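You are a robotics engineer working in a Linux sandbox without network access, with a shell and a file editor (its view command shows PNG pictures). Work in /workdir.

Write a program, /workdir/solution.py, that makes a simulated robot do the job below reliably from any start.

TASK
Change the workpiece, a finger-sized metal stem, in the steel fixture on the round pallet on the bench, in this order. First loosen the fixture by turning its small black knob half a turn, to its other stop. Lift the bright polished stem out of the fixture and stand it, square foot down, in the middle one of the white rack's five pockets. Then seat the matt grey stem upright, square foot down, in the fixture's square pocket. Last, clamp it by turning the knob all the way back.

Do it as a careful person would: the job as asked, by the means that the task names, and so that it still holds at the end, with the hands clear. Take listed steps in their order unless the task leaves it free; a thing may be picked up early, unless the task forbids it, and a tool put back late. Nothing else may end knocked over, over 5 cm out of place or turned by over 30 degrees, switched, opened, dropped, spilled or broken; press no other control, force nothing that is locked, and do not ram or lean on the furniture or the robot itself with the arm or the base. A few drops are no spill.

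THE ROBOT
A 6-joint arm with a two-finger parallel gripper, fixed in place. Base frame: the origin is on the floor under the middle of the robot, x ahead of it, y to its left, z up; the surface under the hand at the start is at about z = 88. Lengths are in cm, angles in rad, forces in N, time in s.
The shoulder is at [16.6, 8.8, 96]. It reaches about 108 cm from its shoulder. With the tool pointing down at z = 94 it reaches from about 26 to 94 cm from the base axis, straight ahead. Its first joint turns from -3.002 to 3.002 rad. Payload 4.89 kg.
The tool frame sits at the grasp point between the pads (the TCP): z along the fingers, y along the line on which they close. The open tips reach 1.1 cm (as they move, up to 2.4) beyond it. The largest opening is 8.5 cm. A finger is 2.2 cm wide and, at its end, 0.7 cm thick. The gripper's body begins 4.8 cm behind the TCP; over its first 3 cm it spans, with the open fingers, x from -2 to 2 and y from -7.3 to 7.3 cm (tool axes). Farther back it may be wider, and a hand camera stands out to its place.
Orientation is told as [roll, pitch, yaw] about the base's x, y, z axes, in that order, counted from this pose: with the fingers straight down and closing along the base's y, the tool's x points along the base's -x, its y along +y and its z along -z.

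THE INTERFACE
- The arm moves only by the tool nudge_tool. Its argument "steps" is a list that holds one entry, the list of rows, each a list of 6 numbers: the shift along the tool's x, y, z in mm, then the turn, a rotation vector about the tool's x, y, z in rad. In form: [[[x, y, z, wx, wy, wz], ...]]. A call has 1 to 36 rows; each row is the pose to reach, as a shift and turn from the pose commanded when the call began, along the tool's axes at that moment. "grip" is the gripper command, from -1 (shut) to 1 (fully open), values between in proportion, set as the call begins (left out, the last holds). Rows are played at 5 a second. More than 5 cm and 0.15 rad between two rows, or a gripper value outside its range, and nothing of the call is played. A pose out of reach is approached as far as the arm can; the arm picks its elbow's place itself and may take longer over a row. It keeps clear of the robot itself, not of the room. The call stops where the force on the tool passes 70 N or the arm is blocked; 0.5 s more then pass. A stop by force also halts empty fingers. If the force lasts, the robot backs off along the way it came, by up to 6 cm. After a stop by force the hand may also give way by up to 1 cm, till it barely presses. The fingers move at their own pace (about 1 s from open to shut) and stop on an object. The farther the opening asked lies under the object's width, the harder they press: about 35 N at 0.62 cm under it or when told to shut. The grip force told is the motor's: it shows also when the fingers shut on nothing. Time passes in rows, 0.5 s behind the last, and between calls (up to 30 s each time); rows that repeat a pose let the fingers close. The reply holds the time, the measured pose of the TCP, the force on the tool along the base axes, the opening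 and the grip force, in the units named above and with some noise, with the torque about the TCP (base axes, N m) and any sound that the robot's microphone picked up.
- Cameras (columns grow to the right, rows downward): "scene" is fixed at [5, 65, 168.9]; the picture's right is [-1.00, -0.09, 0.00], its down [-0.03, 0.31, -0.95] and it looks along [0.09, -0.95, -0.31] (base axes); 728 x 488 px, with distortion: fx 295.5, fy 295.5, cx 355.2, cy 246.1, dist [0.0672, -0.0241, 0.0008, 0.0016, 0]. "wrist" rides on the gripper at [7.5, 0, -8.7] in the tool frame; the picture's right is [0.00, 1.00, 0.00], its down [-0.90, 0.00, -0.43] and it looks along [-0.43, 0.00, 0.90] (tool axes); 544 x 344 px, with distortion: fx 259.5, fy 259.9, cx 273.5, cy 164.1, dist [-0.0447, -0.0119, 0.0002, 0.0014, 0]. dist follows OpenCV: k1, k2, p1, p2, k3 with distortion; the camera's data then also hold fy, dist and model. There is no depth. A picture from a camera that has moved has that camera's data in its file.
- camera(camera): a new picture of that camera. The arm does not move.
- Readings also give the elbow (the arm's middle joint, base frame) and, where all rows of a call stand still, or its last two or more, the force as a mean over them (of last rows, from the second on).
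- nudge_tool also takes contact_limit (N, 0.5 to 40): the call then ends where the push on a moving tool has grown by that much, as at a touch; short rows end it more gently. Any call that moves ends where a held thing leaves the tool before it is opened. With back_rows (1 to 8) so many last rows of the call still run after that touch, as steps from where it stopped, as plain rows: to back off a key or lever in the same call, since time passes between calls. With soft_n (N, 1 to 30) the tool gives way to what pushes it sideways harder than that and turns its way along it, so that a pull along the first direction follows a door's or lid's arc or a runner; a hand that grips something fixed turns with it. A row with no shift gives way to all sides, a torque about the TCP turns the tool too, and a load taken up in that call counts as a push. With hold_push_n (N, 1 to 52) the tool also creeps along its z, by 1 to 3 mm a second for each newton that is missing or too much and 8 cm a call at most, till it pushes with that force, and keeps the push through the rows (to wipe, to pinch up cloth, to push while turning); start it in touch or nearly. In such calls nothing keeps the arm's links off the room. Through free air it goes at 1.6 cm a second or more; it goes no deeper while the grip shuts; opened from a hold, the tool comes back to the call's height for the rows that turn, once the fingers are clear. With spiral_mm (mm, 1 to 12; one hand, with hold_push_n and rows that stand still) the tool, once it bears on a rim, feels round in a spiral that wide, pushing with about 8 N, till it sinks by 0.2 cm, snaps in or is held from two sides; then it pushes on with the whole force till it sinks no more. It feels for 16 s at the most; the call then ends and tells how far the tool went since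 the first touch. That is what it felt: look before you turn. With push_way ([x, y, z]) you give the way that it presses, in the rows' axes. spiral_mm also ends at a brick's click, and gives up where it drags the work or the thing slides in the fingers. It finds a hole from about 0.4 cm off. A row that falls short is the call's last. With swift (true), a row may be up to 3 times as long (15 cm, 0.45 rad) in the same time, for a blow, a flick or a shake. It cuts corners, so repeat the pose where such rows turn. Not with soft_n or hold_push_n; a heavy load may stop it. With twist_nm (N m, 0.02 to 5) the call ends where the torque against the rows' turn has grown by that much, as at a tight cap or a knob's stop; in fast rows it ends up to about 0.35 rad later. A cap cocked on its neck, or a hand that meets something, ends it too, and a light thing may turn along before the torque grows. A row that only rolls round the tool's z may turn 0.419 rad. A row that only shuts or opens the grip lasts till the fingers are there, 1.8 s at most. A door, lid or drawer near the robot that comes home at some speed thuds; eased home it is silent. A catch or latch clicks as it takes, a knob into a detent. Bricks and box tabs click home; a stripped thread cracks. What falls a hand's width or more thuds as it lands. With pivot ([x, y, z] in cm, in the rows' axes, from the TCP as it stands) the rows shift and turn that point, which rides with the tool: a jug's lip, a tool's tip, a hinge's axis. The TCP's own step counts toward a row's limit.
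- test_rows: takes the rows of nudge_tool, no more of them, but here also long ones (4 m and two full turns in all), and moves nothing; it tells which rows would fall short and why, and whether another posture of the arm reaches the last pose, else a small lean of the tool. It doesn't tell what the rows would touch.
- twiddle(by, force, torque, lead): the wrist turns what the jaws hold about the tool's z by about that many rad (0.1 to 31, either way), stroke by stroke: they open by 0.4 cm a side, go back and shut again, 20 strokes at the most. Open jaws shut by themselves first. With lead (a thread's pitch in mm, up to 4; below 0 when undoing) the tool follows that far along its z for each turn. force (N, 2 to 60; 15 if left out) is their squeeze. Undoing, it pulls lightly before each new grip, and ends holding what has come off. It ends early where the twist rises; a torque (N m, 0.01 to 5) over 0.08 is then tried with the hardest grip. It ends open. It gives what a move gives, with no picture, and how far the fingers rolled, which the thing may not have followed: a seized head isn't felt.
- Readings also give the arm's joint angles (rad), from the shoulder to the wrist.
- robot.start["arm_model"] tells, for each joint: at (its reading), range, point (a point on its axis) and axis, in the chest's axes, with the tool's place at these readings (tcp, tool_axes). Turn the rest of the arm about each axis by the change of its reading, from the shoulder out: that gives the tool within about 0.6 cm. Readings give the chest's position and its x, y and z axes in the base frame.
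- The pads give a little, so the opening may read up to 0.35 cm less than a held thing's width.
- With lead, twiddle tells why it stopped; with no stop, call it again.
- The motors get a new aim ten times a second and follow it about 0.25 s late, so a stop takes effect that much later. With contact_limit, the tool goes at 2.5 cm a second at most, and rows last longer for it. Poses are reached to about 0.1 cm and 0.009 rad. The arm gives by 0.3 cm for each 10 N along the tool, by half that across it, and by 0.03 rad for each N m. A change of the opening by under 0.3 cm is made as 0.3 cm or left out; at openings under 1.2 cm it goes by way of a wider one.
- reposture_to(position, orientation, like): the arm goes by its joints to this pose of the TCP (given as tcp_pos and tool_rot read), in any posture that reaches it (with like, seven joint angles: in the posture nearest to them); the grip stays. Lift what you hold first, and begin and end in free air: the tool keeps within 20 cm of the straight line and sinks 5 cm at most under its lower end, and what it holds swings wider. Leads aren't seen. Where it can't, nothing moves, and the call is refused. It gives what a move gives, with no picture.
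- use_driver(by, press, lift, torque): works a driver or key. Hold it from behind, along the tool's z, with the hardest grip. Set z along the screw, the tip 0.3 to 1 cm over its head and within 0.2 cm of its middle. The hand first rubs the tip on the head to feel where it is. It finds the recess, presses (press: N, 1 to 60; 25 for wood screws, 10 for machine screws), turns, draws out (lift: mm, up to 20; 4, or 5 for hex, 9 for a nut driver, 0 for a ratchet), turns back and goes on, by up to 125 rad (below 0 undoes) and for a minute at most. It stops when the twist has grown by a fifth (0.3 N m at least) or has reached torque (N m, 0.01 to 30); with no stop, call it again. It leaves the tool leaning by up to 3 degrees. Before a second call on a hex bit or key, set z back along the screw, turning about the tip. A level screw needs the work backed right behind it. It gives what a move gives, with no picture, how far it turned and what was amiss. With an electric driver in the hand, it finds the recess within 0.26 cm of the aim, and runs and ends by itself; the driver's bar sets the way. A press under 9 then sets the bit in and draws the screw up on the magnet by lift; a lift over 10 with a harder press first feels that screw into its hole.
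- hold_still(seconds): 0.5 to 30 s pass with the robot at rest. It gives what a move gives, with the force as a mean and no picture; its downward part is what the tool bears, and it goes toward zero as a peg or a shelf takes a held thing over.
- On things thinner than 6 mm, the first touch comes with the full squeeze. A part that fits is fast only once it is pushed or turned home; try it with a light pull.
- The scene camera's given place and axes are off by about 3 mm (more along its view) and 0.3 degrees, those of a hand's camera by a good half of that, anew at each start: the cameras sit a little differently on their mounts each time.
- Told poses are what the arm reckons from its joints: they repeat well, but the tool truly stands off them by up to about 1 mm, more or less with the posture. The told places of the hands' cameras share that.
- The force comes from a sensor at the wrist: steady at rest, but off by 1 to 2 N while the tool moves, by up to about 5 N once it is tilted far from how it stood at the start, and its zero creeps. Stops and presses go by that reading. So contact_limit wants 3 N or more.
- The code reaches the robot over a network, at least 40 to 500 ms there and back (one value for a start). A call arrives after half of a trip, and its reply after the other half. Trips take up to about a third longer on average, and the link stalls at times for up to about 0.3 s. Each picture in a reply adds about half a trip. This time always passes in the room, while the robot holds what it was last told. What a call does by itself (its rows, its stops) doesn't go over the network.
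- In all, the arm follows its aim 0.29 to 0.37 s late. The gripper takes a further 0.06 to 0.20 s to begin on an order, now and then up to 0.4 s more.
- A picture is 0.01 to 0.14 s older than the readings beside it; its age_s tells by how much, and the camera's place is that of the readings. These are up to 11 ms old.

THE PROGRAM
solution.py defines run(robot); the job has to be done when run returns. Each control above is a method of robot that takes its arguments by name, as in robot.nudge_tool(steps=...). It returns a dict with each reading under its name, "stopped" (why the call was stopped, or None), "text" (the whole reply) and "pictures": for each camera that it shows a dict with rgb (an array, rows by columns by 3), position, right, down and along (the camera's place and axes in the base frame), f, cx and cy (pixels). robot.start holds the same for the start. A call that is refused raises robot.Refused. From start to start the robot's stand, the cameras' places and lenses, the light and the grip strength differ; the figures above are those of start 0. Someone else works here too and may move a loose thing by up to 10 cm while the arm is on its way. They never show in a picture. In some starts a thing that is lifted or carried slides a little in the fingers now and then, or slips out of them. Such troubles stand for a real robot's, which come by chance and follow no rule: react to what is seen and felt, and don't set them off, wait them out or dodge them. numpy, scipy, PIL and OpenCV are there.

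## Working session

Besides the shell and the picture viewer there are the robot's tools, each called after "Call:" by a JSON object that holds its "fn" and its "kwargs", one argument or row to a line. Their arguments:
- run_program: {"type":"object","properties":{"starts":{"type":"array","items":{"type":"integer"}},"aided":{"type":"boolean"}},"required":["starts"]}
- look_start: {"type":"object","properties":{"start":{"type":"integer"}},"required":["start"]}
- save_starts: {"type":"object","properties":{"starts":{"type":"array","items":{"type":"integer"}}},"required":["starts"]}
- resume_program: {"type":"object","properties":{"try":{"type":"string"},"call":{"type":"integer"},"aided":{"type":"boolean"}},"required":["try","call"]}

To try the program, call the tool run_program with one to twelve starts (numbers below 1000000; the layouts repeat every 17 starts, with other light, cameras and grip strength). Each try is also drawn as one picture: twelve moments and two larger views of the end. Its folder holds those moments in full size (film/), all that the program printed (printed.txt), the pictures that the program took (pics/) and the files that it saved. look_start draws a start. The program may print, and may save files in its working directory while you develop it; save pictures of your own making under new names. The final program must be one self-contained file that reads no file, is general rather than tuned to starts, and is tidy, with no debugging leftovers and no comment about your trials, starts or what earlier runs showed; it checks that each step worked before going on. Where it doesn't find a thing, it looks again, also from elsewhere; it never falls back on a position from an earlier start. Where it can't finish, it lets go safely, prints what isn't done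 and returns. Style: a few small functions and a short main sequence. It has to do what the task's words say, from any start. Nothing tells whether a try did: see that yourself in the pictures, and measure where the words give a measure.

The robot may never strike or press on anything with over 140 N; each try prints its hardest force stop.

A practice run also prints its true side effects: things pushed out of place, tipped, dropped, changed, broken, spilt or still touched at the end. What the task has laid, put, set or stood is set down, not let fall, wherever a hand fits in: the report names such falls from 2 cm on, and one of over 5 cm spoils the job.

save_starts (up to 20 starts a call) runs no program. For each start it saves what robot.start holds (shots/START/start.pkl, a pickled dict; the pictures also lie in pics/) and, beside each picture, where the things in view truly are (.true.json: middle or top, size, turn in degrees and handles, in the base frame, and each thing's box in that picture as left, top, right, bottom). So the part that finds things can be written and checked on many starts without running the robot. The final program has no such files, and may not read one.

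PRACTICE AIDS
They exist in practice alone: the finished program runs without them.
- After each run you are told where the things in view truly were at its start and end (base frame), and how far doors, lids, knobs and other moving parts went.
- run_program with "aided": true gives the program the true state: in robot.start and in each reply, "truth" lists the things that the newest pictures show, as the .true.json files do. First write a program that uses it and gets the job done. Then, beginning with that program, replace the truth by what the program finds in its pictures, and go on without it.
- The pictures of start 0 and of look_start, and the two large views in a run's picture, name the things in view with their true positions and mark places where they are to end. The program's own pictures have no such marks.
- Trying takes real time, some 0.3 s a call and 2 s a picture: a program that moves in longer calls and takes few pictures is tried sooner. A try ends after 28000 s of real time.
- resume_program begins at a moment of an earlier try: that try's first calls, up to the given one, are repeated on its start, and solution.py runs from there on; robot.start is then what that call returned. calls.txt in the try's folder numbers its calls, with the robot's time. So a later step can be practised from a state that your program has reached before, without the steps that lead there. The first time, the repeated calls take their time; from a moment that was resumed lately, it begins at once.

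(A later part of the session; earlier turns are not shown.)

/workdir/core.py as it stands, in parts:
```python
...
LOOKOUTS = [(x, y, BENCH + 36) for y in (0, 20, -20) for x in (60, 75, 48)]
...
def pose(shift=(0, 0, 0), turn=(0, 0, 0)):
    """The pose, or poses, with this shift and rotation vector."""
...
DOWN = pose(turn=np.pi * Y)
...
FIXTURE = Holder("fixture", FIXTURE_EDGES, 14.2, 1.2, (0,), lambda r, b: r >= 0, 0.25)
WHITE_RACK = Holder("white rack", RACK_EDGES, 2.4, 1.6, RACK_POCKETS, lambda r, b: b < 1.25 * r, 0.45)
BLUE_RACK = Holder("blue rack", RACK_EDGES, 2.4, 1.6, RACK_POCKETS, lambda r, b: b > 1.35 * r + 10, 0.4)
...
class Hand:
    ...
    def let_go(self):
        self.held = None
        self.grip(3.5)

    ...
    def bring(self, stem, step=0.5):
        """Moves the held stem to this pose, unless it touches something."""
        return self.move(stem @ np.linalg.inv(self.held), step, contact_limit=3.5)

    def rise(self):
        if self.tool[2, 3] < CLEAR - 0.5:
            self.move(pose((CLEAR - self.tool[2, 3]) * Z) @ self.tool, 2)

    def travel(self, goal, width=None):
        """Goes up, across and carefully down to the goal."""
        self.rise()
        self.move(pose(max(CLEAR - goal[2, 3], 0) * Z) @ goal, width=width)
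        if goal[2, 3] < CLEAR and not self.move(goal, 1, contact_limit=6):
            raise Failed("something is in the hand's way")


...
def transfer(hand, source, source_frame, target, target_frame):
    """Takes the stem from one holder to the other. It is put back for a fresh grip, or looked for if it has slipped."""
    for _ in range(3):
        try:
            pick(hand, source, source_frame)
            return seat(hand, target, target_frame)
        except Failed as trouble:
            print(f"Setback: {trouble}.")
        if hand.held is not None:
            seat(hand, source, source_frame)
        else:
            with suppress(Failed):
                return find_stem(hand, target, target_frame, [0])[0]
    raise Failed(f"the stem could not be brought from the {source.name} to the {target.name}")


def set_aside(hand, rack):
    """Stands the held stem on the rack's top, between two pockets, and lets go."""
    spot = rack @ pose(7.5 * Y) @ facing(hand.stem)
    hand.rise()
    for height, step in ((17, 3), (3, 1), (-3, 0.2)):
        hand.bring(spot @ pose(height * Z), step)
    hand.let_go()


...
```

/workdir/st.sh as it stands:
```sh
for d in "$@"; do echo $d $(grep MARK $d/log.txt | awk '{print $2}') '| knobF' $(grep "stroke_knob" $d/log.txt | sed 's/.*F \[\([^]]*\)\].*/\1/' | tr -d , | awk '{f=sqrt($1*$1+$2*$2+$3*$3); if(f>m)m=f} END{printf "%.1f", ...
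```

View /workdir/runs/018_start107/film.png

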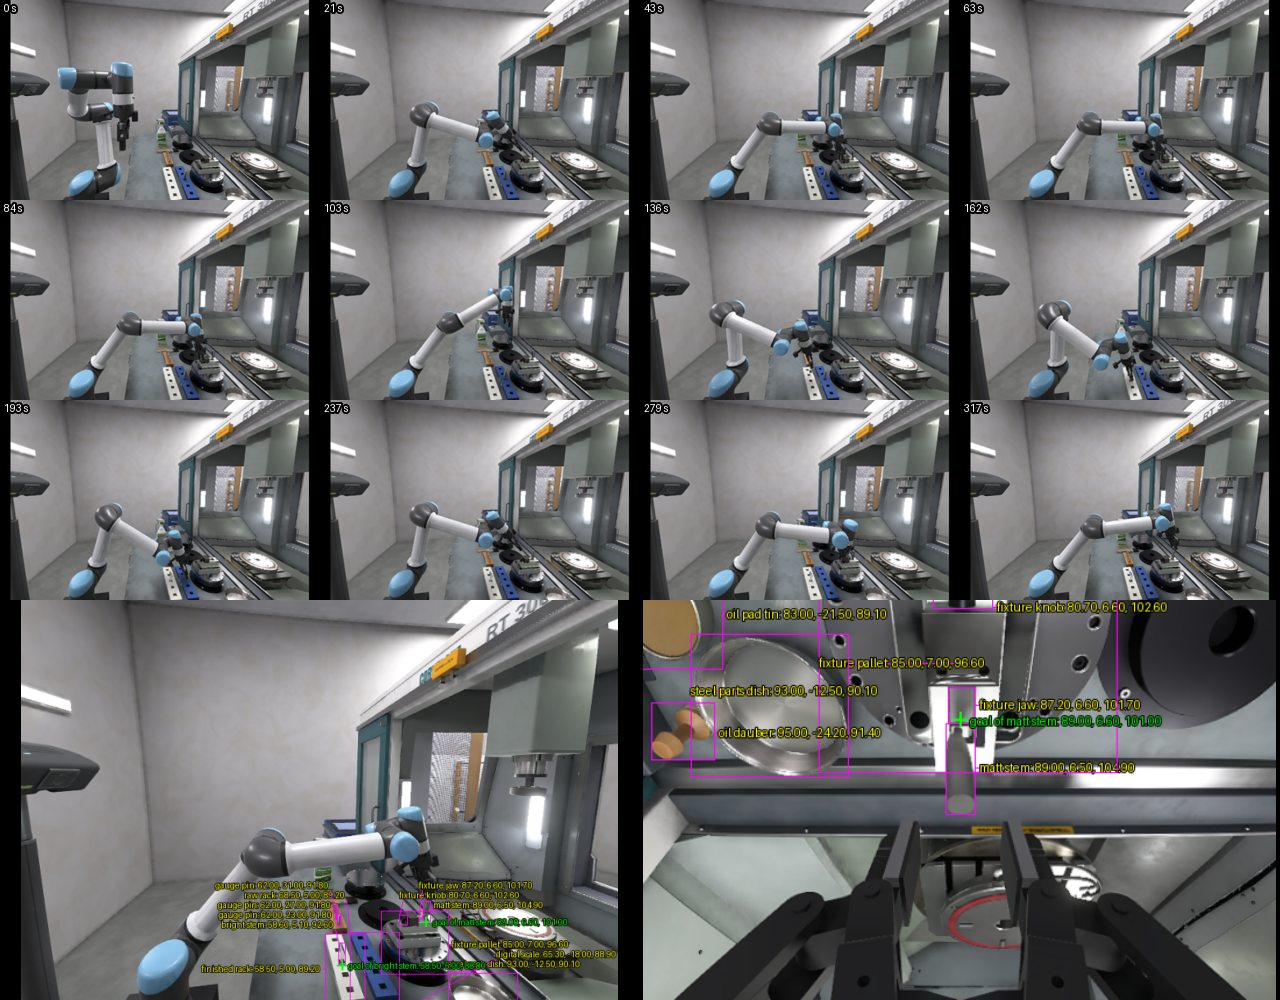

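```bash
cd /workdir && python - <<'EOF'
s=open('core.py').read()
s=s.replace('''    """Stands the held stem on the rack's top, between two pockets, and lets go."""''','''    """Stands the held stem on the rack's top, between two pockets."""''')
s=s.replace('''        hand.bring(spot @ pose(height * Z), step)
    hand.let_go()
''','''        hand.bring(spot @ pose(height * Z), step)
''')
s=s.replace('''        if hand.held is not None:
            with suppress(Failed, robot.Refused):
                set_aside(hand, white)
    hand.rise()
''','''        if hand.held is not None:
            with suppress(Failed):
                set_aside(hand, white)
        hand.let_go()
    hand.travel(pose(LOOKOUTS[0]) @ DOWN)
''')
open('core.py','w').write(s)
EOF
tail -32 core.py; python -c "import core" && cat core.py debug.py > solution.py
```

```text
def set_aside(hand, rack):
    """Stands the held stem on the rack's top, between two pockets."""
    spot = rack @ pose(7.5 * Y) @ facing(hand.stem)
    hand.rise()
    for height, step in ((17, 3), (3, 1), (-3, 0.2)):
        hand.bring(spot @ pose(height * Z), step)


def run(robot):
    hand = Hand(robot)
    to_do = ["loosen the fixture", "stand the bright stem in the white rack", "seat the matt stem", "clamp the fixture"]
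    try:
        calibrate(hand)
        fixture, clamped = read_knob(hand, survey(hand, FIXTURE))
        fixture = turn_knob(hand, fixture, clamped + np.pi, way=1)
        to_do.pop(0)
        white = survey(hand, WHITE_RACK)
        white = transfer(hand, FIXTURE, fixture, WHITE_RACK, white)
        to_do.pop(0)
        fixture = transfer(hand, BLUE_RACK, survey(hand, BLUE_RACK), FIXTURE, fixture)
        to_do.pop(0)
        fixture = turn_knob(hand, fixture, clamped, way=-1)
        find_stem(hand, FIXTURE, fixture, [0])
        print("Done: the workpiece is changed.")
    except (Failed, robot.Refused) as trouble:
        print(f"Stopped, since {trouble}. Not done: {'; '.join(to_do)}.")
        if hand.held is not None:
            with suppress(Failed):
                set_aside(hand, white)
        hand.let_go()
    hand.travel(pose(LOOKOUTS[0]) @ DOWN)
```

Call:
{"fn": "run_program", "kwargs": {
  "starts": [1201,2302,3403,4504,5605,6706,7807,8908,9009,10110,11211,12312]
}}

```text
start 1201: the program ran to its end; ended at 336 s after 142 calls; force stops 0; side effects: none; picture: runs/019_start1201/film.png
truly, at the start (base frame, cm): fixture knob middle [80.7, 6.6, 102.6], turned to -0.0 degrees (shut 0.0, open 180.0); bright stem middle [89.2, 6.7, 104.9], turned 90.0 degrees; finished rack third pocket top [58.5, 5.0, 88.8], turned -90.0 degrees; matt stem middle [68.4, 4.9, 92.6], turned -90.0 degrees; fixture pocket top [89.0, 6.6, 101.0], turned 90.0 degrees
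truly, at the end (base frame, cm): fixture knob middle [80.7, 6.6, 102.6], turned to 0.0 degrees (shut 0.0, open 180.0); bright stem middle [58.6, 5.1, 92.6], turned 90.0 degrees; finished rack third pocket top [58.5, 5.0, 88.8], turned -90.0 degrees; matt stem middle [89.0, 6.5, 104.9], turned -90.0 degrees; fixture pocket top [89.0, 6.6, 101.0], turned 90.0 degrees; finished rack middle [58.5, 5.0, 89.2], turned -90.0 degrees; raw rack middle [68.5, 5.0, 89.2], turned -90.0 degrees; fixture pallet middle [85.0, 7.0, 96.6], turned 90.0 degrees; digital scale middle [65.3, -18.0, 88.9], turned -90.0 degrees; gauge pin middle [62.0, 23.0, 91.8], turned -90.0 degrees; digital scale tare button middle [56.7, -23.5, 89.9], slid to -0.0 (shut 0.0, open 0.2); gauge pin middle [62.0, 27.0, 91.8], turned -90.0 degrees; gauge pin middle [62.0, 31.0, 91.8], turned -90.0 degrees
truly, parts that move: fixture knob turns from 0 (shut) to 180 (open) degrees: -0 at the start, -0 to 180 on the way, 0 at the end; digital scale tare button slides from 0 (shut) to 2 (open) mm: -0 at the start, -0 to -0 on the way, -0 at the end; fixture jaw slides from 0 (shut) to 5 (open) mm: 0.1 at the start, 0.1 to 5.2 on the way, 0.1 at the end; start button slides from 0 (shut) to 4 (open) mm: -0 at the start, -0 to -0 on the way, -0 at the end; right bench drawer slides from 0 (shut) to 360 (open) mm: 0 at the start, 0 to 0 on the way, 0 at the end; chuck switch turns from 0 (shut) to 90 (open) degrees: 0 at the start, 0 to 0 on the way, 0 at the end
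Done: the workpiece is changed.

start 2302: the program ran to its end; ended at 298 s after 140 calls; force stops 0; side effects: none; picture: runs/019_start2302/film.png
truly, at the start (base frame, cm): fixture knob middle [80.7, 1.6, 102.6], turned to -0.0 degrees (shut 0.0, open 180.0); bright stem middle [89.2, 1.7, 104.9], turned 90.0 degrees; finished rack third pocket top [58.5, 0.0, 88.8], turned -90.0 degrees; matt stem middle [68.4, -0.1, 92.6], turned -90.0 degrees; fixture pocket top [89.0, 1.6, 101.0], turned 90.0 degrees
truly, at the end (base frame, cm): fixture knob middle [80.7, 1.6, 102.6], turned to -0.0 degrees (shut 0.0, open 180.0); bright stem middle [58.5, 0.1, 92.6], turned 91.0 degrees; finished rack third pocket top [58.5, 0.0, 88.8], turned -90.0 degrees; matt stem middle [89.0, 1.4, 104.9], turned -90.0 degrees; fixture pocket top [89.0, 1.6, 101.0], turned 90.0 degrees; finished rack middle [58.5, 0.0, 89.2], turned -90.0 degrees; raw rack middle [68.5, 0.0, 89.2], turned -90.0 degrees; gauge pin middle [62.0, 18.0, 91.8], turned -90.0 degrees; fixture pallet middle [85.0, 2.0, 96.6], turned 90.0 degrees; gauge pin middle [62.0, 22.0, 91.8], turned -90.0 degrees; gauge pin middle [62.0, 26.0, 91.8], turned -90.0 degrees; pin holder middle [62.0, 24.0, 89.4], turned -90.0 degrees; digital scale middle [65.3, -23.0, 88.9], turned -90.0 degrees; gauge pin middle [62.0, 30.0, 91.8], turned -90.0 degrees; digital scale tare button middle [56.7, -28.5, 89.9], slid to -0.0 (shut 0.0, open 0.2)
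truly, parts that move: fixture knob turns from 0 (shut) to 180 (open) degrees: -0 at the start, -0 to 180 on the way, -0 at the end; digital scale tare button slides from 0 (shut) to 2 (open) mm: -0 at the start, -0 to -0 on the way, -0 at the end; fixture jaw slides from 0 (shut) to 5 (open) mm: 0.1 at the start, 0.1 to 5.2 on the way, 0.1 at the end; right bench drawer slides from 0 (shut) to 360 (open) mm: 0 at the start, 0 to 0 on the way, 0 at the end; start button slides from 0 (shut) to 4 (open) mm: -0 at the start, -0 to -0 on the way, -0 at the end; chuck switch turns from 0 (shut) to 90 (open) degrees: 0 at the start, 0 to 0 on the way, 0 at the end
Done: the workpiece is changed.

start 3403: the program ran to its end; ended at 341 s after 148 calls; force stops 0; side effects: none; picture: runs/019_start3403/film.png
truly, at the start (base frame, cm): fixture knob middle [80.7, 11.6, 102.6], turned to -0.0 degrees (shut 0.0, open 180.0); bright stem middle [89.2, 11.7, 104.9], turned 90.0 degrees; finished rack third pocket top [58.5, 10.0, 88.8], turned -90.0 degrees; matt stem middle [68.4, 9.9, 92.6], turned -90.0 degrees; fixture pocket top [89.0, 11.6, 101.0], turned 90.0 degrees; digital scale tare button middle [56.7, -18.5, 89.9], slid to -0.0 (shut 0.0, open 0.2); ink pad middle [60.5, -31.0, 88.6], turned -92.0 degrees; job card middle [60.0, -44.5, 88.0], turned -87.0 degrees; start button middle [75.0, -27.4, 94.7], slid to -0.0 (shut 0.0, open 0.4); stop button middle [75.0, -34.5, 94.7], slid to -0.0 (shut 0.0, open 0.4); digital scale middle [65.3, -13.0, 88.9], turned -90.0 degrees
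truly, at the end (base frame, cm): fixture knob middle [80.7, 11.6, 102.6], turned to -0.0 degrees (shut 0.0, open 180.0); bright stem middle [58.6, 10.1, 92.6], turned 92.0 degrees; finished rack third pocket top [58.5, 10.0, 88.8], turned -90.0 degrees; matt stem middle [89.0, 11.6, 104.9], turned -90.0 degrees; fixture pocket top [89.0, 11.6, 101.0], turned 90.0 degrees; finished rack middle [58.5, 10.0, 89.2], turned -90.0 degrees; raw rack middle [68.5, 10.0, 89.2], turned -90.0 degrees; digital scale middle [65.3, -13.0, 88.9], turned -90.0 degrees; digital scale tare button middle [56.7, -18.5, 89.9], slid to -0.0 (shut 0.0, open 0.2); fixture pallet middle [85.0, 12.0, 96.6], turned 90.0 degrees; gauge pin middle [62.0, 28.0, 91.8], turned -90.0 degrees; start button middle [75.0, -27.4, 94.7], slid to -0.0 (shut 0.0, open 0.4)
truly, parts that move: fixture knob turns from 0 (shut) to 180 (open) degrees: -0 at the start, -0 to 180 on the way, -0 at the end; digital scale tare button slides from 0 (shut) to 2 (open) mm: -0 at the start, -0 to -0 on the way, -0 at the end; start button slides from 0 (shut) to 4 (open) mm: -0 at the start, -0 to -0 on the way, -0 at the end; stop button slides from 0 (shut) to 4 (open) mm: -0 at the start, -0 to -0 on the way, -0 at the end; chuck switch turns from 0 (shut) to 90 (open) degrees: 0 at the start, 0 to 0 on the way, 0 at the end; fixture jaw slides from 0 (shut) to 5 (open) mm: 0.1 at the start, 0.1 to 5.2 on the way, 0.1 at the end; right bench drawer slides from 0 (shut) to 360 (open) mm: 0 at the start, 0 to 0 on the way, 0 at the end
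Done: the workpiece is changed.

start 4504: the program ran to its end; ended at 393 s after 152 calls; force stops 0; side effects: none; picture: runs/019_start4504/film.png
truly, at the start (base frame, cm): fixture knob middle [80.7, 6.6, 102.6], turned to -0.0 degrees (shut 0.0, open 180.0); bright stem middle [89.2, 6.7, 104.9], turned 90.0 degrees; finished rack third pocket top [58.5, 5.0, 88.8], turned -90.0 degrees; matt stem middle [68.4, 4.9, 92.6], turned -90.0 degrees; fixture pocket top [89.0, 6.6, 101.0], turned 90.0 degrees
truly, at the end (base frame, cm): fixture knob middle [80.7, 6.6, 102.6], turned to 0.0 degrees (shut 0.0, open 180.0); bright stem middle [58.6, 5.1, 92.6], turned 91.0 degrees; finished rack third pocket top [58.5, 5.0, 88.8], turned -90.0 degrees; matt stem middle [89.0, 6.5, 104.9], turned -90.0 degrees; fixture pocket top [89.0, 6.6, 101.0], turned 90.0 degrees; finished rack middle [58.5, 5.0, 89.2], turned -90.0 degrees; fixture jaw middle [87.2, 6.6, 101.7], slid to 0.01 (shut 0.0, open 0.5); raw rack middle [68.5, 5.0, 89.2], turned -90.0 degrees; fixture pallet middle [85.0, 7.0, 96.6], turned 90.0 degrees; digital scale middle [65.3, -18.0, 88.9], turned -90.0 degrees; gauge pin middle [62.0, 23.0, 91.8], turned -90.0 degrees; digital scale tare button middle [56.7, -23.5, 89.9], slid to -0.0 (shut 0.0, open 0.2); gauge pin middle [62.0, 27.0, 91.8], turned -90.0 degrees; gauge pin middle [62.0, 31.0, 91.8], turned -90.0 degrees
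truly, parts that move: fixture knob turns from 0 (shut) to 180 (open) degrees: -0 at the start, -0 to 180 on the way, 0 at the end; digital scale tare button slides from 0 (shut) to 2 (open) mm: -0 at the start, -0 to -0 on the way, -0 at the end; start button slides from 0 (shut) to 4 (open) mm: -0 at the start, -0 to -0 on the way, -0 at the end; fixture jaw slides from 0 (shut) to 5 (open) mm: 0.1 at the start, 0.1 to 5.2 on the way, 0.1 at the end; right bench drawer slides from 0 (shut) to 360 (open) mm: 0 at the start, 0 to 0 on the way, 0 at the end; chuck switch turns from 0 (shut) to 90 (open) degrees: 0 at the start, 0 to 0 on the way, 0 at the end
Done: the workpiece is changed.

start 5605: the program ran to its end; ended at 315 s after 140 calls; force stops 0; side effects: none; picture: runs/019_start5605/film.png
truly, at the start (base frame, cm): fixture knob middle [80.7, 1.6, 102.6], turned to -0.0 degrees (shut 0.0, open 180.0); bright stem middle [89.2, 1.7, 104.9], turned 90.0 degrees; finished rack third pocket top [58.5, 0.0, 88.8], turned -90.0 degrees; matt stem middle [68.4, -0.1, 92.6], turned -90.0 degrees; fixture pocket top [89.0, 1.6, 101.0], turned 90.0 degrees; gauge pin middle [62.0, 18.0, 91.8], turned -90.0 degrees; finished rack middle [58.5, 0.0, 89.2], turned -90.0 degrees; gauge pin middle [62.0, 22.0, 91.8], turned -90.0 degrees; gauge pin middle [62.0, 26.0, 91.8], turned -90.0 degrees; pin holder middle [62.0, 24.0, 89.4], turned -90.0 degrees; raw rack middle [68.5, 0.0, 89.2], turned -90.0 degrees; gauge pin middle [62.0, 30.0, 91.8], turned -90.0 degrees
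truly, at the end (base frame, cm): fixture knob middle [80.7, 1.6, 102.6], turned to -0.0 degrees (shut 0.0, open 180.0); bright stem middle [58.6, 0.1, 92.6], turned 93.0 degrees; finished rack third pocket top [58.5, 0.0, 88.8], turned -90.0 degrees; matt stem middle [89.0, 1.4, 104.9], turned -90.0 degrees; fixture pocket top [89.0, 1.6, 101.0], turned 90.0 degrees; finished rack middle [58.5, 0.0, 89.2], turned -90.0 degrees; raw rack middle [68.5, 0.0, 89.2], turned -90.0 degrees; gauge pin middle [62.0, 18.0, 91.8], turned -90.0 degrees; fixture pallet middle [85.0, 2.0, 96.6], turned 90.0 degrees; gauge pin middle [62.0, 22.0, 91.8], turned -90.0 degrees; gauge pin middle [62.0, 26.0, 91.8], turned -90.0 degrees; pin holder middle [62.0, 24.0, 89.4], turned -90.0 degrees; digital scale middle [65.3, -23.0, 88.9], turned -90.0 degrees; gauge pin middle [62.0, 30.0, 91.8], turned -90.0 degrees; digital scale tare button middle [56.7, -28.5, 89.9], slid to -0.0 (shut 0.0, open 0.2)
truly, parts that move: fixture knob turns from 0 (shut) to 180 (open) degrees: -0 at the start, -0 to 180 on the way, -0 at the end; digital scale tare button slides from 0 (shut) to 2 (open) mm: -0 at the start, -0 to -0 on the way, -0 at the end; fixture jaw slides from 0 (shut) to 5 (open) mm: 0.1 at the start, 0.1 to 5.2 on the way, 0.1 at the end; chuck switch turns from 0 (shut) to 90 (open) degrees: 0 at the start, 0 to 0 on the way, 0 at the end
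Done: the workpiece is changed.

start 6706: the program ran to its end; ended at 354 s after 142 calls; force stops 0; side effects: none; picture: runs/019_start6706/film.png
truly, at the start (base frame, cm): fixture knob middle [80.7, 6.6, 102.6], turned to -0.0 degrees (shut 0.0, open 180.0); bright stem middle [89.2, 6.7, 104.9], turned 90.0 degrees; finished rack third pocket top [58.5, 5.0, 88.8], turned -90.0 degrees; matt stem middle [68.4, 4.9, 92.6], turned -90.0 degrees; fixture pocket top [89.0, 6.6, 101.0], turned 90.0 degrees
truly, at the end (base frame, cm): fixture knob middle [80.7, 6.6, 102.6], turned to 0.0 degrees (shut 0.0, open 180.0); bright stem middle [58.5, 5.1, 92.6], turned 91.0 degrees; finished rack third pocket top [58.5, 5.0, 88.8], turned -90.0 degrees; matt stem middle [89.0, 6.5, 104.9], turned -90.0 degrees; fixture pocket top [89.0, 6.6, 101.0], turned 90.0 degrees; finished rack middle [58.5, 5.0, 89.2], turned -90.0 degrees; raw rack middle [68.5, 5.0, 89.2], turned -90.0 degrees; fixture pallet middle [85.0, 7.0, 96.6], turned 90.0 degrees; digital scale middle [65.3, -18.0, 88.9], turned -90.0 degrees; gauge pin middle [62.0, 23.0, 91.8], turned -90.0 degrees; digital scale tare button middle [56.7, -23.5, 89.9], slid to -0.0 (shut 0.0, open 0.2); gauge pin middle [62.0, 27.0, 91.8], turned -90.0 degrees; gauge pin middle [62.0, 31.0, 91.8], turned -90.0 degrees
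truly, parts that move: fixture knob turns from 0 (shut) to 180 (open) degrees: -0 at the start, -0 to 180 on the way, 0 at the end; digital scale tare button slides from 0 (shut) to 2 (open) mm: -0 at the start, -0 to -0 on the way, -0 at the end; fixture jaw slides from 0 (shut) to 5 (open) mm: 0.1 at the start, 0.1 to 5.2 on the way, 0.1 at the end; start button slides from 0 (shut) to 4 (open) mm: -0 at the start, -0 to -0 on the way, -0 at the end; right bench drawer slides from 0 (shut) to 360 (open) mm: 0 at the start, 0 to 0 on the way, 0 at the end; chuck switch turns from 0 (shut) to 90 (open) degrees: 0 at the start, 0 to 0 on the way, 0 at the end
Done: the workpiece is changed.

start 7807: the program ran to its end; ended at 321 s after 140 calls; force stops 0; side effects: none; picture: runs/019_start7807/film.png
truly, at the start (base frame, cm): fixture knob middle [80.7, 1.6, 102.6], turned to -0.0 degrees (shut 0.0, open 180.0); bright stem middle [89.2, 1.7, 104.9], turned 90.0 degrees; finished rack third pocket top [58.5, 0.0, 88.8], turned -90.0 degrees; matt stem middle [68.4, -0.1, 92.6], turned -90.0 degrees; fixture pocket top [89.0, 1.6, 101.0], turned 90.0 degrees
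truly, at the end (base frame, cm): fixture knob middle [80.7, 1.6, 102.6], turned to 0.0 degrees (shut 0.0, open 180.0); bright stem middle [58.5, 0.1, 92.6], turned 90.0 degrees; finished rack third pocket top [58.5, 0.0, 88.8], turned -90.0 degrees; matt stem middle [89.0, 1.5, 104.9], turned -90.0 degrees; fixture pocket top [89.0, 1.6, 101.0], turned 90.0 degrees; finished rack middle [58.5, 0.0, 89.2], turned -90.0 degrees; fixture jaw middle [87.2, 1.6, 101.7], slid to 0.01 (shut 0.0, open 0.5); raw rack middle [68.5, 0.0, 89.2], turned -90.0 degrees; gauge pin middle [62.0, 18.0, 91.8], turned -90.0 degrees; fixture pallet middle [85.0, 2.0, 96.6], turned 90.0 degrees; gauge pin middle [62.0, 22.0, 91.8], turned -90.0 degrees; gauge pin middle [62.0, 26.0, 91.8], turned -90.0 degrees; digital scale middle [65.3, -23.0, 88.9], turned -90.0 degrees; pin holder middle [62.0, 24.0, 89.4], turned -90.0 degrees; gauge pin middle [62.0, 30.0, 91.8], turned -90.0 degrees; digital scale tare button middle [56.7, -28.5, 89.9], slid to -0.0 (shut 0.0, open 0.2)
truly, parts that move: fixture knob turns from 0 (shut) to 180 (open) degrees: -0 at the start, -0 to 180 on the way, 0 at the end; digital scale tare button slides from 0 (shut) to 2 (open) mm: -0 at the start, -0 to -0 on the way, -0 at the end; fixture jaw slides from 0 (shut) to 5 (open) mm: 0.1 at the start, 0.1 to 5.2 on the way, 0.1 at the end; right bench drawer slides from 0 (shut) to 360 (open) mm: 0 at the start, 0 to 0 on the way, 0 at the end; chuck switch turns from 0 (shut) to 90 (open) degrees: 0 at the start, 0 to 0 on the way, 0 at the end
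Done: the workpiece is changed.

start 8908: the program ran to its end; ended at 353 s after 142 calls; force stops 0; side effects: none; picture: runs/019_start8908/film.png
truly, at the start (base frame, cm): fixture knob middle [80.7, 11.6, 102.6], turned to -0.0 degrees (shut 0.0, open 180.0); bright stem middle [89.2, 11.7, 104.9], turned 90.0 degrees; finished rack third pocket top [58.5, 10.0, 88.8], turned -90.0 degrees; matt stem middle [68.4, 9.9, 92.6], turned -90.0 degrees; fixture pocket top [89.0, 11.6, 101.0], turned 90.0 degrees
truly, at the end (base frame, cm): fixture knob middle [80.7, 11.6, 102.6], turned to 0.0 degrees (shut 0.0, open 180.0); bright stem middle [58.6, 10.1, 92.6], turned 92.0 degrees; finished rack third pocket top [58.5, 10.0, 88.8], turned -90.0 degrees; matt stem middle [89.0, 11.5, 104.9], turned -90.0 degrees; fixture pocket top [89.0, 11.6, 101.0], turned 90.0 degrees; finished rack middle [58.5, 10.0, 89.2], turned -90.0 degrees; raw rack middle [68.5, 10.0, 89.2], turned -90.0 degrees; digital scale middle [65.3, -13.0, 88.9], turned -90.0 degrees; digital scale tare button middle [56.7, -18.5, 89.9], slid to -0.0 (shut 0.0, open 0.2); fixture pallet middle [85.0, 12.0, 96.6], turned 90.0 degrees; gauge pin middle [62.0, 28.0, 91.8], turned -90.0 degrees; start button middle [75.0, -27.4, 94.7], slid to -0.0 (shut 0.0, open 0.4)
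truly, parts that move: fixture knob turns from 0 (shut) to 180 (open) degrees: -0 at the start, -0 to 180 on the way, 0 at the end; digital scale tare button slides from 0 (shut) to 2 (open) mm: -0 at the start, -0 to -0 on the way, -0 at the end; start button slides from 0 (shut) to 4 (open) mm: -0 at the start, -0 to -0 on the way, -0 at the end; chuck switch turns from 0 (shut) to 90 (open) degrees: 0 at the start, 0 to 0 on the way, 0 at the end; fixture jaw slides from 0 (shut) to 5 (open) mm: 0.1 at the start, 0.1 to 5.2 on the way, 0.1 at the end
Done: the workpiece is changed.

start 9009: the program ran to its end; ended at 342 s after 140 calls; force stops 0; side effects: none; picture: runs/019_start9009/film.png
truly, at the start (base frame, cm): fixture knob middle [80.7, 6.6, 102.6], turned to -0.0 degrees (shut 0.0, open 180.0); bright stem middle [89.2, 6.7, 104.9], turned 90.0 degrees; finished rack third pocket top [58.5, 5.0, 88.8], turned -90.0 degrees; matt stem middle [68.4, 4.9, 92.6], turned -90.0 degrees; fixture pocket top [89.0, 6.6, 101.0], turned 90.0 degrees
truly, at the end (base frame, cm): fixture knob middle [80.7, 6.6, 102.6], turned to 0.0 degrees (shut 0.0, open 180.0); bright stem middle [58.6, 5.0, 92.6], turned 90.0 degrees; finished rack third pocket top [58.5, 5.0, 88.8], turned -90.0 degrees; matt stem middle [89.0, 6.5, 104.9], turned -90.0 degrees; fixture pocket top [89.0, 6.6, 101.0], turned 90.0 degrees; finished rack middle [58.5, 5.0, 89.2], turned -90.0 degrees; raw rack middle [68.5, 5.0, 89.2], turned -90.0 degrees; fixture pallet middle [85.0, 7.0, 96.6], turned 90.0 degrees; digital scale middle [65.3, -18.0, 88.9], turned -90.0 degrees; gauge pin middle [62.0, 23.0, 91.8], turned -90.0 degrees; digital scale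 tare button middle [56.7, -23.5, 89.9], slid to -0.0 (shut 0.0, open 0.2); gauge pin middle [62.0, 27.0, 91.8], turned -90.0 degrees; gauge pin middle [62.0, 31.0, 91.8], turned -90.0 degrees
truly, parts that move: fixture knob turns from 0 (shut) to 180 (open) degrees: -0 at the start, -0 to 180 on the way, 0 at the end; digital scale tare button slides from 0 (shut) to 2 (open) mm: -0 at the start, -0 to -0 on the way, -0 at the end; fixture jaw slides from 0 (shut) to 5 (open) mm: 0.1 at the start, 0.1 to 5.2 on the way, 0.1 at the end; start button slides from 0 (shut) to 4 (open) mm: -0 at the start, -0 to -0 on the way, -0 at the end; right bench drawer slides from 0 (shut) to 360 (open) mm: 0 at the start, 0 to 0 on the way, 0 at the end; chuck switch turns from 0 (shut) to 90 (open) degrees: 0 at the start, 0 to 0 on the way, 0 at the end
Done: the workpiece is changed.

start 10110: the program ran to its end; ended at 374 s after 151 calls; force stops 0; side effects: none; picture: runs/019_start10110/film.png
truly, at the start (base frame, cm): fixture knob middle [80.7, 1.6, 102.6], turned to -0.0 degrees (shut 0.0, open 180.0); bright stem middle [89.2, 1.7, 104.9], turned 90.0 degrees; finished rack third pocket top [58.5, 0.0, 88.8], turned -90.0 degrees; matt stem middle [68.4, -0.1, 92.6], turned -90.0 degrees; fixture pocket top [89.0, 1.6, 101.0], turned 90.0 degrees
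truly, at the end (base frame, cm): fixture knob middle [80.7, 1.6, 102.6], turned to 0.0 degrees (shut 0.0, open 180.0); bright stem middle [58.7, 0.2, 92.6], turned 93.0 degrees; finished rack third pocket top [58.5, 0.0, 88.8], turned -90.0 degrees; matt stem middle [89.0, 1.5, 104.9], turned -90.0 degrees; fixture pocket top [89.0, 1.6, 101.0], turned 90.0 degrees; finished rack middle [58.5, 0.0, 89.2], turned -90.0 degrees; fixture jaw middle [87.2, 1.6, 101.7], slid to 0.01 (shut 0.0, open 0.5); raw rack middle [68.5, 0.0, 89.2], turned -90.0 degrees; gauge pin middle [62.0, 18.0, 91.8], turned -90.0 degrees; fixture pallet middle [85.0, 2.0, 96.6], turned 90.0 degrees; gauge pin middle [62.0, 22.0, 91.8], turned -90.0 degrees; gauge pin middle [62.0, 26.0, 91.8], turned -90.0 degrees; digital scale middle [65.3, -23.0, 88.9], turned -90.0 degrees; pin holder middle [62.0, 24.0, 89.4], turned -90.0 degrees; gauge pin middle [62.0, 30.0, 91.8], turned -90.0 degrees; digital scale tare button middle [56.7, -28.5, 89.9], slid to -0.0 (shut 0.0, open 0.2)
truly, parts that move: fixture knob turns from 0 (shut) to 180 (open) degrees: -0 at the start, -0 to 180 on the way, 0 at the end; digital scale tare button slides from 0 (shut) to 2 (open) mm: -0 at the start, -0 to -0 on the way, -0 at the end; fixture jaw slides from 0 (shut) to 5 (open) mm: 0.1 at the start, 0.1 to 5.2 on the way, 0.1 at the end; right bench drawer slides from 0 (shut) to 360 (open) mm: 0 at the start, 0 to 0 on the way, 0 at the end; chuck switch turns from 0 (shut) to 90 (open) degrees: 0 at the start, 0 to 0 on the way, 0 at the end
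Done: the workpiece is changed.

start 11211: the program ran to its end; ended at 328 s after 147 calls; force stops 0; side effects: none; picture: runs/019_start11211/film.png
truly, at the start (base frame, cm): fixture knob middle [80.7, 6.6, 102.6], turned to -0.0 degrees (shut 0.0, open 180.0); bright stem middle [89.2, 6.7, 104.9], turned 90.0 degrees; finished rack third pocket top [58.5, 5.0, 88.8], turned -90.0 degrees; matt stem middle [68.4, 4.9, 92.6], turned -90.0 degrees; fixture pocket top [89.0, 6.6, 101.0], turned 90.0 degrees
truly, at the end (base frame, cm): fixture knob middle [80.7, 6.6, 102.6], turned to 0.0 degrees (shut 0.0, open 180.0); bright stem middle [58.6, 5.1, 92.6], turned 90.0 degrees; finished rack third pocket top [58.5, 5.0, 88.8], turned -90.0 degrees; matt stem middle [89.0, 6.5, 104.9], turned -90.0 degrees; fixture pocket top [89.0, 6.6, 101.0], turned 90.0 degrees; finished rack middle [58.5, 5.0, 89.2], turned -90.0 degrees; fixture jaw middle [87.2, 6.6, 101.7], slid to 0.01 (shut 0.0, open 0.5); raw rack middle [68.5, 5.0, 89.2], turned -90.0 degrees; fixture pallet middle [85.0, 7.0, 96.6], turned 90.0 degrees; digital scale middle [65.3, -18.0, 88.9], turned -90.0 degrees; gauge pin middle [62.0, 23.0, 91.8], turned -90.0 degrees; digital scale tare button middle [56.7, -23.5, 89.9], slid to -0.0 (shut 0.0, open 0.2); gauge pin middle [62.0, 27.0, 91.8], turned -90.0 degrees; gauge pin middle [62.0, 31.0, 91.8], turned -90.0 degrees
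truly, parts that move: fixture knob turns from 0 (shut) to 180 (open) degrees: -0 at the start, -0 to 180 on the way, 0 at the end; fixture jaw slides from 0 (shut) to 5 (open) mm: 0.1 at the start, 0.1 to 5.2 on the way, 0.1 at the end; digital scale tare button slides from 0 (shut) to 2 (open) mm: -0 at the start, -0 to -0 on the way, -0 at the end; start button slides from 0 (shut) to 4 (open) mm: -0 at the start, -0 to -0 on the way, -0 at the end; chuck switch turns from 0 (shut) to 90 (open) degrees: 0 at the start, 0 to 0 on the way, 0 at the end
Done: the workpiece is changed.

start 12312: the program ran to its end; ended at 323 s after 140 calls; force stops 0; side effects: none; picture: runs/019_start12312/film.png
truly, at the start (base frame, cm): fixture knob middle [80.7, 1.6, 102.6], turned to -0.0 degrees (shut 0.0, open 180.0); bright stem middle [89.2, 1.7, 104.9], turned 90.0 degrees; finished rack third pocket top [58.5, 0.0, 88.8], turned -90.0 degrees; matt stem middle [68.4, -0.1, 92.6], turned -90.0 degrees; fixture pocket top [89.0, 1.6, 101.0], turned 90.0 degrees
truly, at the end (base frame, cm): fixture knob middle [80.7, 1.6, 102.6], turned to -0.0 degrees (shut 0.0, open 180.0); bright stem middle [58.5, 0.1, 92.6], turned 91.0 degrees; finished rack third pocket top [58.5, 0.0, 88.8], turned -90.0 degrees; matt stem middle [89.0, 1.4, 104.9], turned -90.0 degrees; fixture pocket top [89.0, 1.6, 101.0], turned 90.0 degrees; finished rack middle [58.5, 0.0, 89.2], turned -90.0 degrees; raw rack middle [68.5, 0.0, 89.2], turned -90.0 degrees; gauge pin middle [62.0, 18.0, 91.8], turned -90.0 degrees; fixture pallet middle [85.0, 2.0, 96.6], turned 90.0 degrees; gauge pin middle [62.0, 22.0, 91.8], turned -90.0 degrees; gauge pin middle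 [62.0, 26.0, 91.8], turned -90.0 degrees; digital scale middle [65.3, -23.0, 88.9], turned -90.0 degrees; pin holder middle [62.0, 24.0, 89.4], turned -90.0 degrees; gauge pin middle [62.0, 30.0, 91.8], turned -90.0 degrees; digital scale tare button middle [56.7, -28.5, 89.9], slid to -0.0 (shut 0.0, open 0.2)
truly, parts that move: fixture knob turns from 0 (shut) to 180 (open) degrees: -0 at the start, -0 to 180 on the way, -0 at the end; digital scale tare button slides from 0 (shut) to 2 (open) mm: -0 at the start, -0 to -0 on the way, -0 at the end; fixture jaw slides from 0 (shut) to 5 (open) mm: 0.1 at the start, 0.1 to 5.2 on the way, 0.1 at the end; right bench drawer slides from 0 (shut) to 360 (open) mm: 0 at the start, 0 to 0 on the way, 0 at the end; start button slides from 0 (shut) to 4 (open) mm: -0 at the start, -0 to -0 on the way, -0 at the end; chuck switch turns from 0 (shut) to 90 (open) degrees: 0 at the start, 0 to 0 on the way, 0 at the end
Done: the workpiece is changed.
```

```bash
cd /workdir && bash st.sh runs/019_*; for d in runs/019_start{3403,4504,10110,11211}; do echo == $d; grep -E "STILL|FIT.*measure_held|contact|felt" $d/log.txt | grep -E "STILL|FIT|grown|touch|stopp" | cut -c1-170; done
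```

```text
runs/019_start10110 0.2 0.1 -179.8 179.7 0.1 | knobF 5.5 grip 24.3 | stand 0.36 0.35 0.45 0.4 0.4 | held 0.47 0.3 0.33 | descents 5
runs/019_start11211 -0.1 0.2 179.7 179.2 -0.2 | knobF 2.3 grip 12.0 | stand 0.33 0.41 0.45 0.4 0.37 | held 0.41 0.39 | descents 4
runs/019_start1201 -0.3 0.2 179.7 179.8 -0.1 | knobF 4.3 grip 19.8 | stand 0.36 0.37 0.42 0.38 0.39 | held 0.45 0.33 | descents 4
runs/019_start12312 -0.5 0.4 -179.8 179.7 -0.2 | knobF 3.0 grip 21.2 | stand 0.29 0.36 0.41 0.39 0.35 | held 0.42 0.36 | descents 4
runs/019_start2302 0.1 -0.2 179.9 -179.8 0.3 | knobF 3.4 grip 20.8 | stand 0.31 0.37 0.44 0.37 0.36 | held 0.41 0.35 | descents 4
runs/019_start3403 0.4 0.1 179.9 -179.2 0.1 | knobF 3.9 grip 14.3 | stand 0.29 0.39 0.44 0.44 0.4 | held 0.48 0.33 | descents 6
runs/019_start4504 0.4 -0.1 -179.5 179.9 0.2 | knobF 4.6 grip 23.7 | stand 0.34 0.39 0.44 0.38 0.38 | held 0.44 0.33 0.32 | descents 5
runs/019_start5605 0.1 0.1 179.8 -179.9 -0.3 | knobF 4.6 grip 18.3 | stand 0.38 0.36 0.45 0.39 0.38 | held 0.43 0.37 | descents 4
runs/019_start6706 -0.2 -0.0 -179.7 179.9 0.4 | knobF 3.9 grip 21.5 | stand 0.3 0.38 0.45 0.38 0.39 | held 0.43 0.36 | descents 4
runs/019_start7807 -0.2 0.1 -179.7 179.9 0.2 | knobF 3.8 grip 15.6 | stand 0.33 0.4 0.46 0.4 0.38 | held 0.41 0.38 | descents 4
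runs/019_start8908 0.5 0.2 180.0 -179.8 -0.1 | knobF 4.5 grip 20.9 | stand 0.33 0.37 0.46 0.42 0.37 | held 0.45 0.37 | descents 4
runs/019_start9009 0.0 -0.4 179.2 179.9 0.4 | knobF 3.3 grip 37.7 | stand 0.31 0.38 0.4 0.37 0.34 | held 0.41 0.33 | descents 4
== runs/019_start3403
  FIT transfer/seat/measure_held [0.48 0.48 0.48] least 0.25 [57.67  9.75 94.95 -0.67 -4.2   3.17] flip1
  STILL True 0.02 foot [58.54  9.87 91.42 -0.34  0.1  -0.33]
c 70 t 163.3 transfer/seat/insert/bring/move 28 None {'contact_limit': 3.5} -> [59.03, 10.05, 94.46] [0.08, -0.196, -0.065] err [-0.04  0.04  0.5 ] F [0.5, 0.5, -0.7] M [
  STILL True 0.01 foot [58.53  9.94 88.8  -0.02 -0.26  0.14]
  FIT transfer/seat/measure_held [0.33 0.33 0.33] least 0.25 [ 88.16  11.59 106.51   0.88   3.84   4.77] flip0
  STILL True 0.04 foot [ 89.12  11.49 103.21  -0.36  -0.14  -0.17]
c 99 t 230.0 transfer/seat/insert/bring/move 24 None {'contact_limit': 3.5} -> [88.58, 11.52, 108.14] [-0.084, -0.325, -0.072] err [0.03 0.   1.68] F [0.7, 1.3, -0.8] M [
  STILL True 0.04 foot [ 89.06  11.56 102.23   0.05   0.24  -0.67]
  STILL True 0.04 foot [ 89.1   11.56 103.32   0.    -0.45  -0.16]
c 105 t 240.5 transfer/seat/insert/bring/move 23 None {'contact_limit': 3.5} -> [88.66, 11.54, 106.9] [-0.084, -0.325, -0.063] err [ 0.05 -0.01  0.47] F [1.0, 0.6, -0.6] 
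  STILL True 0.02 foot [ 89.12  11.59 101.01   0.05   0.24  -0.16]
== runs/019_start4504
  FIT transfer/seat/measure_held [0.44 0.44 0.44] least 0.25 [57.6   4.9  94.9  -0.32 -0.09  1.58] flip1
  STILL True 0.05 foot [58.52  4.91 91.37 -0.32 -0.09 -0.43]
c 69 t 178.1 transfer/seat/insert/bring/move 27 None {'contact_limit': 3.5} -> [58.67, 5.08, 94.5] [0.077, -0.257, -0.044] err [ 0.05 -0.    0.47] F [0.2, 0.1, -0.8] M [0
  STILL True 0.03 foot [58.56  4.95 88.74  0.18 -0.05  0.1 ]
  FIT transfer/seat/measure_held [0.33 0.33 0.33] least 0.25 [ 87.98   6.57 106.63   0.93   4.53   3.72] flip0
  STILL False 0.17 foot [ 89.12   6.49 103.17  -0.16   0.03  -0.45]
  FIT transfer/seat/measure_held [0.32 0.32 0.32] least 0.25 [ 87.89   6.52 106.69   1.22   6.87   3.68] flip0
  STILL True 0.03 foot [ 89.12   6.6  103.19  -0.18   0.08  -0.14]
c 109 t 276.8 transfer/seat/insert/bring/move 23 None {'contact_limit': 3.5} -> [88.4, 6.42, 106.85] [-0.08, -0.384, -0.049] err [ 0.02 -0.04  0.47] F [0.7, 0.2, -0.1] M 
  STILL True 0.01 foot [ 89.03   6.51 101.     0.3    0.06  -0.18]
== runs/019_start10110
  FIT transfer/seat/measure_held [0.47 0.47 0.47] least 0.25 [57.61  0.06 95.05 -0.06 -0.56  2.26] flip1
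  STILL True 0.08 foot [58.57 -0.02 91.43 -0.06 -0.33  0.19]
c 68 t 169.6 transfer/seat/insert/bring/move 28 None {'contact_limit': 3.5} -> [58.71, 0.25, 94.52] [0.078, -0.253, -0.054] err [0.06 0.05 0.53] F [0.6, 0.5, 0.8] M [-0.0
  STILL True 0.09 foot [58.56  0.1  88.88  0.13  0.06  0.12]
  FIT transfer/seat/measure_held [0.3 0.3 0.3] least 0.25 [ 88.06   1.87 106.83   1.62   1.13   4.43] flip0
  STILL False 0.13 foot [ 89.05   1.69 103.3    0.13   0.47   0.29]
  FIT transfer/seat/measure_held [0.33 0.33 0.33] least 0.25 [ 88.15   1.82 106.74   1.37   4.6    4.31] flip0
  STILL True 0.02 foot [ 89.04   1.66 103.23  -0.32   0.07   0.19]
c 108 t 264.3 transfer/seat/insert/bring/move 24 None {'contact_limit': 3.5} -> [88.62, 1.6, 106.87] [-0.084, -0.344, -0.063] err [0.05 0.   0.5 ] F [1.3, 1.2, 0.3] M [-0
  STILL True 0.02 foot [ 89.11   1.7  101.14  -0.01  -0.18  -0.26]
== runs/019_start11211
  FIT transfer/seat/measure_held [0.41 0.41 0.41] least 0.25 [57.7   4.82 94.91 -0.73 -1.44  1.95] flip1
  STILL True 0.06 foot [58.44  4.99 91.48  0.29  0.17 -0.21]
c 71 t 160.0 transfer/seat/insert/bring/move 27 None {'contact_limit': 3.5} -> [58.68, 5.12, 94.56] [0.083, -0.234, -0.075] err [ 0.03 -0.    0.53] F [0.1, -0.3, 0.1] M [
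  STILL True 0.05 foot [58.52  4.99 88.83  0.18  0.18 -0.64]
  FIT transfer/seat/measure_held [0.39 0.39 0.39] least 0.25 [ 88.22   6.63 106.54   0.74   0.25   1.78] flip0
  STILL True 0.02 foot [ 89.05   6.63 103.2    0.13  -0.03  -0.27]
c 100 t 224.8 transfer/seat/insert/bring/move 24 None {'contact_limit': 3.5} -> [88.86, 6.47, 106.92] [-0.077, -0.264, -0.035] err [ 0.01 -0.01  0.5 ] F [-0.2, 0.1, 0.4] 
  STILL True 0.03 foot [ 89.08   6.58 101.02   0.13  -0.09  -0.79]
```

```bash
cd /workdir && for d in runs/016_* runs/018_* runs/019_*; do echo $d $(grep "FIT.*measure_held" $d/log.txt | sed 's/.*least [0-9.]* //; s/flip.//' | tr -s ' '); done | cut -c1-230
```

```text
runs/016_start101 [57.44 4.94 94.95 -0.46 0.25 2.32] [ 88.14 6.71 106.62 0.55 0.15 3.28]
runs/016_start102 [57.53 9.9 94.84 -0.68 0.08 1.89] [57.59 9.99 94.88 -0.17 -2.6 1.92] [ 88.19 11.75 106.7 0.81 0.08 3.33]
runs/016_start103 [57.5 -0.14 94.86 -0.53 -0.24 2.47] [ 88.07 1.75 106.63 1.5 0.31 3.73]
runs/016_start104 [57.39 4.93 94.87 -0.89 0.5 2.49] [ 88.03 6.68 106.77 0.75 2.53 3.16]
runs/016_start105 [57.5 9.77 94.81 -0.22 0.59 1.96] [ 88.26 11.6 106.53 0.69 0.39 4.71]
runs/016_start106 [57.14 -0.1 94.36 0.15 -0.43 3.67] [57.37 -0.11 94.97 -1.01 2.42 -0.63] [ 87.86 1.64 106.59 1.29 6.03 4.86]
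runs/016_start107 [57.79 5.02 94.07 -0.16 11.86 4.09] [57.43 4.97 95.19 0.18 12.68 1.38] [57.74 5.11 95.62 -0.8 -1.95 0.68] [58.43 5.01 94.28 -0.3 2.21 0.65] [58.35 4.97 93.87 -0.73 3.69 -0.82] [57.83 5.27 93.36 3.84 5.32 -1.97] [
runs/016_start108 [57.54 10.01 94.97 -0.67 0.12 3.21] [ 88.14 11.57 106.5 0.87 -0.04 3.79]
runs/016_start109 [57.37 -0.05 95.16 -0.51 -0.18 2.16] [ 88.11 1.59 106.63 0.36 -0.04 1.53]
runs/016_start110 [57.47 4.86 94.93 -0.44 -0.16 2.98] [ 88.24 6.63 106.67 0.58 -0.54 2.71]
runs/016_start111 [57.45 9.84 94.93 -0.4 -0.19 1.48] [ 88.25 11.69 106.59 1.27 0.05 4.12]
runs/016_start112 [57.45 -0.03 94.85 -0.71 0.33 3.01] [ 88.17 1.71 106.69 1.27 0.19 3.61]
runs/018_start102 [57.58 9.91 94.93 -0.66 -0.32 3.46] [ 88.14 11.68 106.54 0.88 4.69 4.83]
runs/018_start106 [57.65 -0.09 94.94 -0.59 -3.31 2.42] [ 88.19 1.69 106.6 0.17 1.36 3.55]
runs/018_start107 [57.59 4.99 94.98 -0.38 0.41 1.32] [ 88.19 6.73 106.67 0.67 0.04 2.32]
runs/018_start113 [57.65 4.85 94.86 -0.78 0.39 1.5 ] [ 88.28 6.78 106.54 0.72 0.15 2.99]
runs/018_start25 [57. 4.9 94.01 -1.34 3.86 1.99] [ 88.2 6.63 106.59 0.25 -0.32 2.57]
runs/018_start28 [57.68 4.79 95. -0.51 -1.7 2.95] [ 88.13 6.66 106.75 1.02 1.43 3.78]
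runs/019_start10110 [57.61 0.06 95.05 -0.06 -0.56 2.26] [ 88.06 1.87 106.83 1.62 1.13 4.43] [ 88.15 1.82 106.74 1.37 4.6 4.31]
runs/019_start11211 [57.7 4.82 94.91 -0.73 -1.44 1.95] [ 88.22 6.63 106.54 0.74 0.25 1.78]
runs/019_start1201 [57.46 5.09 94.85 -0.1 0.59 -0.15] [ 88.34 6.81 106.55 0.92 -0.44 3.75]
runs/019_start12312 [57.79 0.04 94.91 -0.56 -2.41 2.29] [ 88.29 1.82 106.63 0.75 -0.41 2.73]
runs/019_start2302 [57.61 -0.05 95.01 -0.67 0.05 1.81] [ 88.25 1.6 106.67 0.12 -0.27 1.69]
runs/019_start3403 [57.67 9.75 94.95 -0.67 -4.2 3.17] [ 88.16 11.59 106.51 0.88 3.84 4.77]
runs/019_start4504 [57.6 4.9 94.9 -0.32 -0.09 1.58] [ 87.98 6.57 106.63 0.93 4.53 3.72] [ 87.89 6.52 106.69 1.22 6.87 3.68]
runs/019_start5605 [57.51 -0.1 94.82 -0.46 0.3 0.84] [ 88.1 1.57 106.6 0.67 0.75 2.76]
runs/019_start6706 [57.6 4.96 94.98 -0.55 0.13 2.17] [ 88.24 6.7 106.65 0.59 0.32 1.49]
runs/019_start7807 [57.52 -0. 94.94 -0.33 0.09 2.56] [ 88.19 1.8 106.62 0.68 -0.32 2.75]
runs/019_start8908 [57.71 9.9 94.87 -0.58 0.24 1.68] [ 88.3 11.68 106.59 0.6 -0.56 2.36]
runs/019_start9009 [57.53 5.03 94.84 -0.34 0.28 2.35] [ 88.28 6.66 106.51 0.31 0.52 3.8 ]
```

```bash
cd /workdir && cat > injectA.py <<'EOF'

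# ======== fault injection A: blind first looks, racks seen in a wrong place, insertions that fail ========
_cnt = {}
def _nth(key):
    _cnt[key] = _cnt.get(key, 0) + 1
    return _cnt[key]
_ss = standing_stem
def standing_stem(view, holder, frame, pockets):
    r = _ss(view, holder, frame, pockets)
    return None if holder is FIXTURE and _nth("ss") <= 2 else r
_sv = survey
def survey(hand, holder):
    r = _sv(hand, holder)
    if holder is WHITE_RACK and _nth("w") == 1: r = pose((4, 8, 0)) @ r
    if holder is BLUE_RACK and _nth("b") == 1: r = pose((-4, -9, 0)) @ r
    return r
_ins = insert
def insert(hand, holder, frame):
    if holder is WHITE_RACK and _nth("iw") <= 5: return False
    if holder is FIXTURE and 2 <= _nth("if") <= 6: return False
    return _ins(hand, holder, frame)
EOF
cat core.py debug.py injectA.py > solution.py
```

```text
(no output)
```

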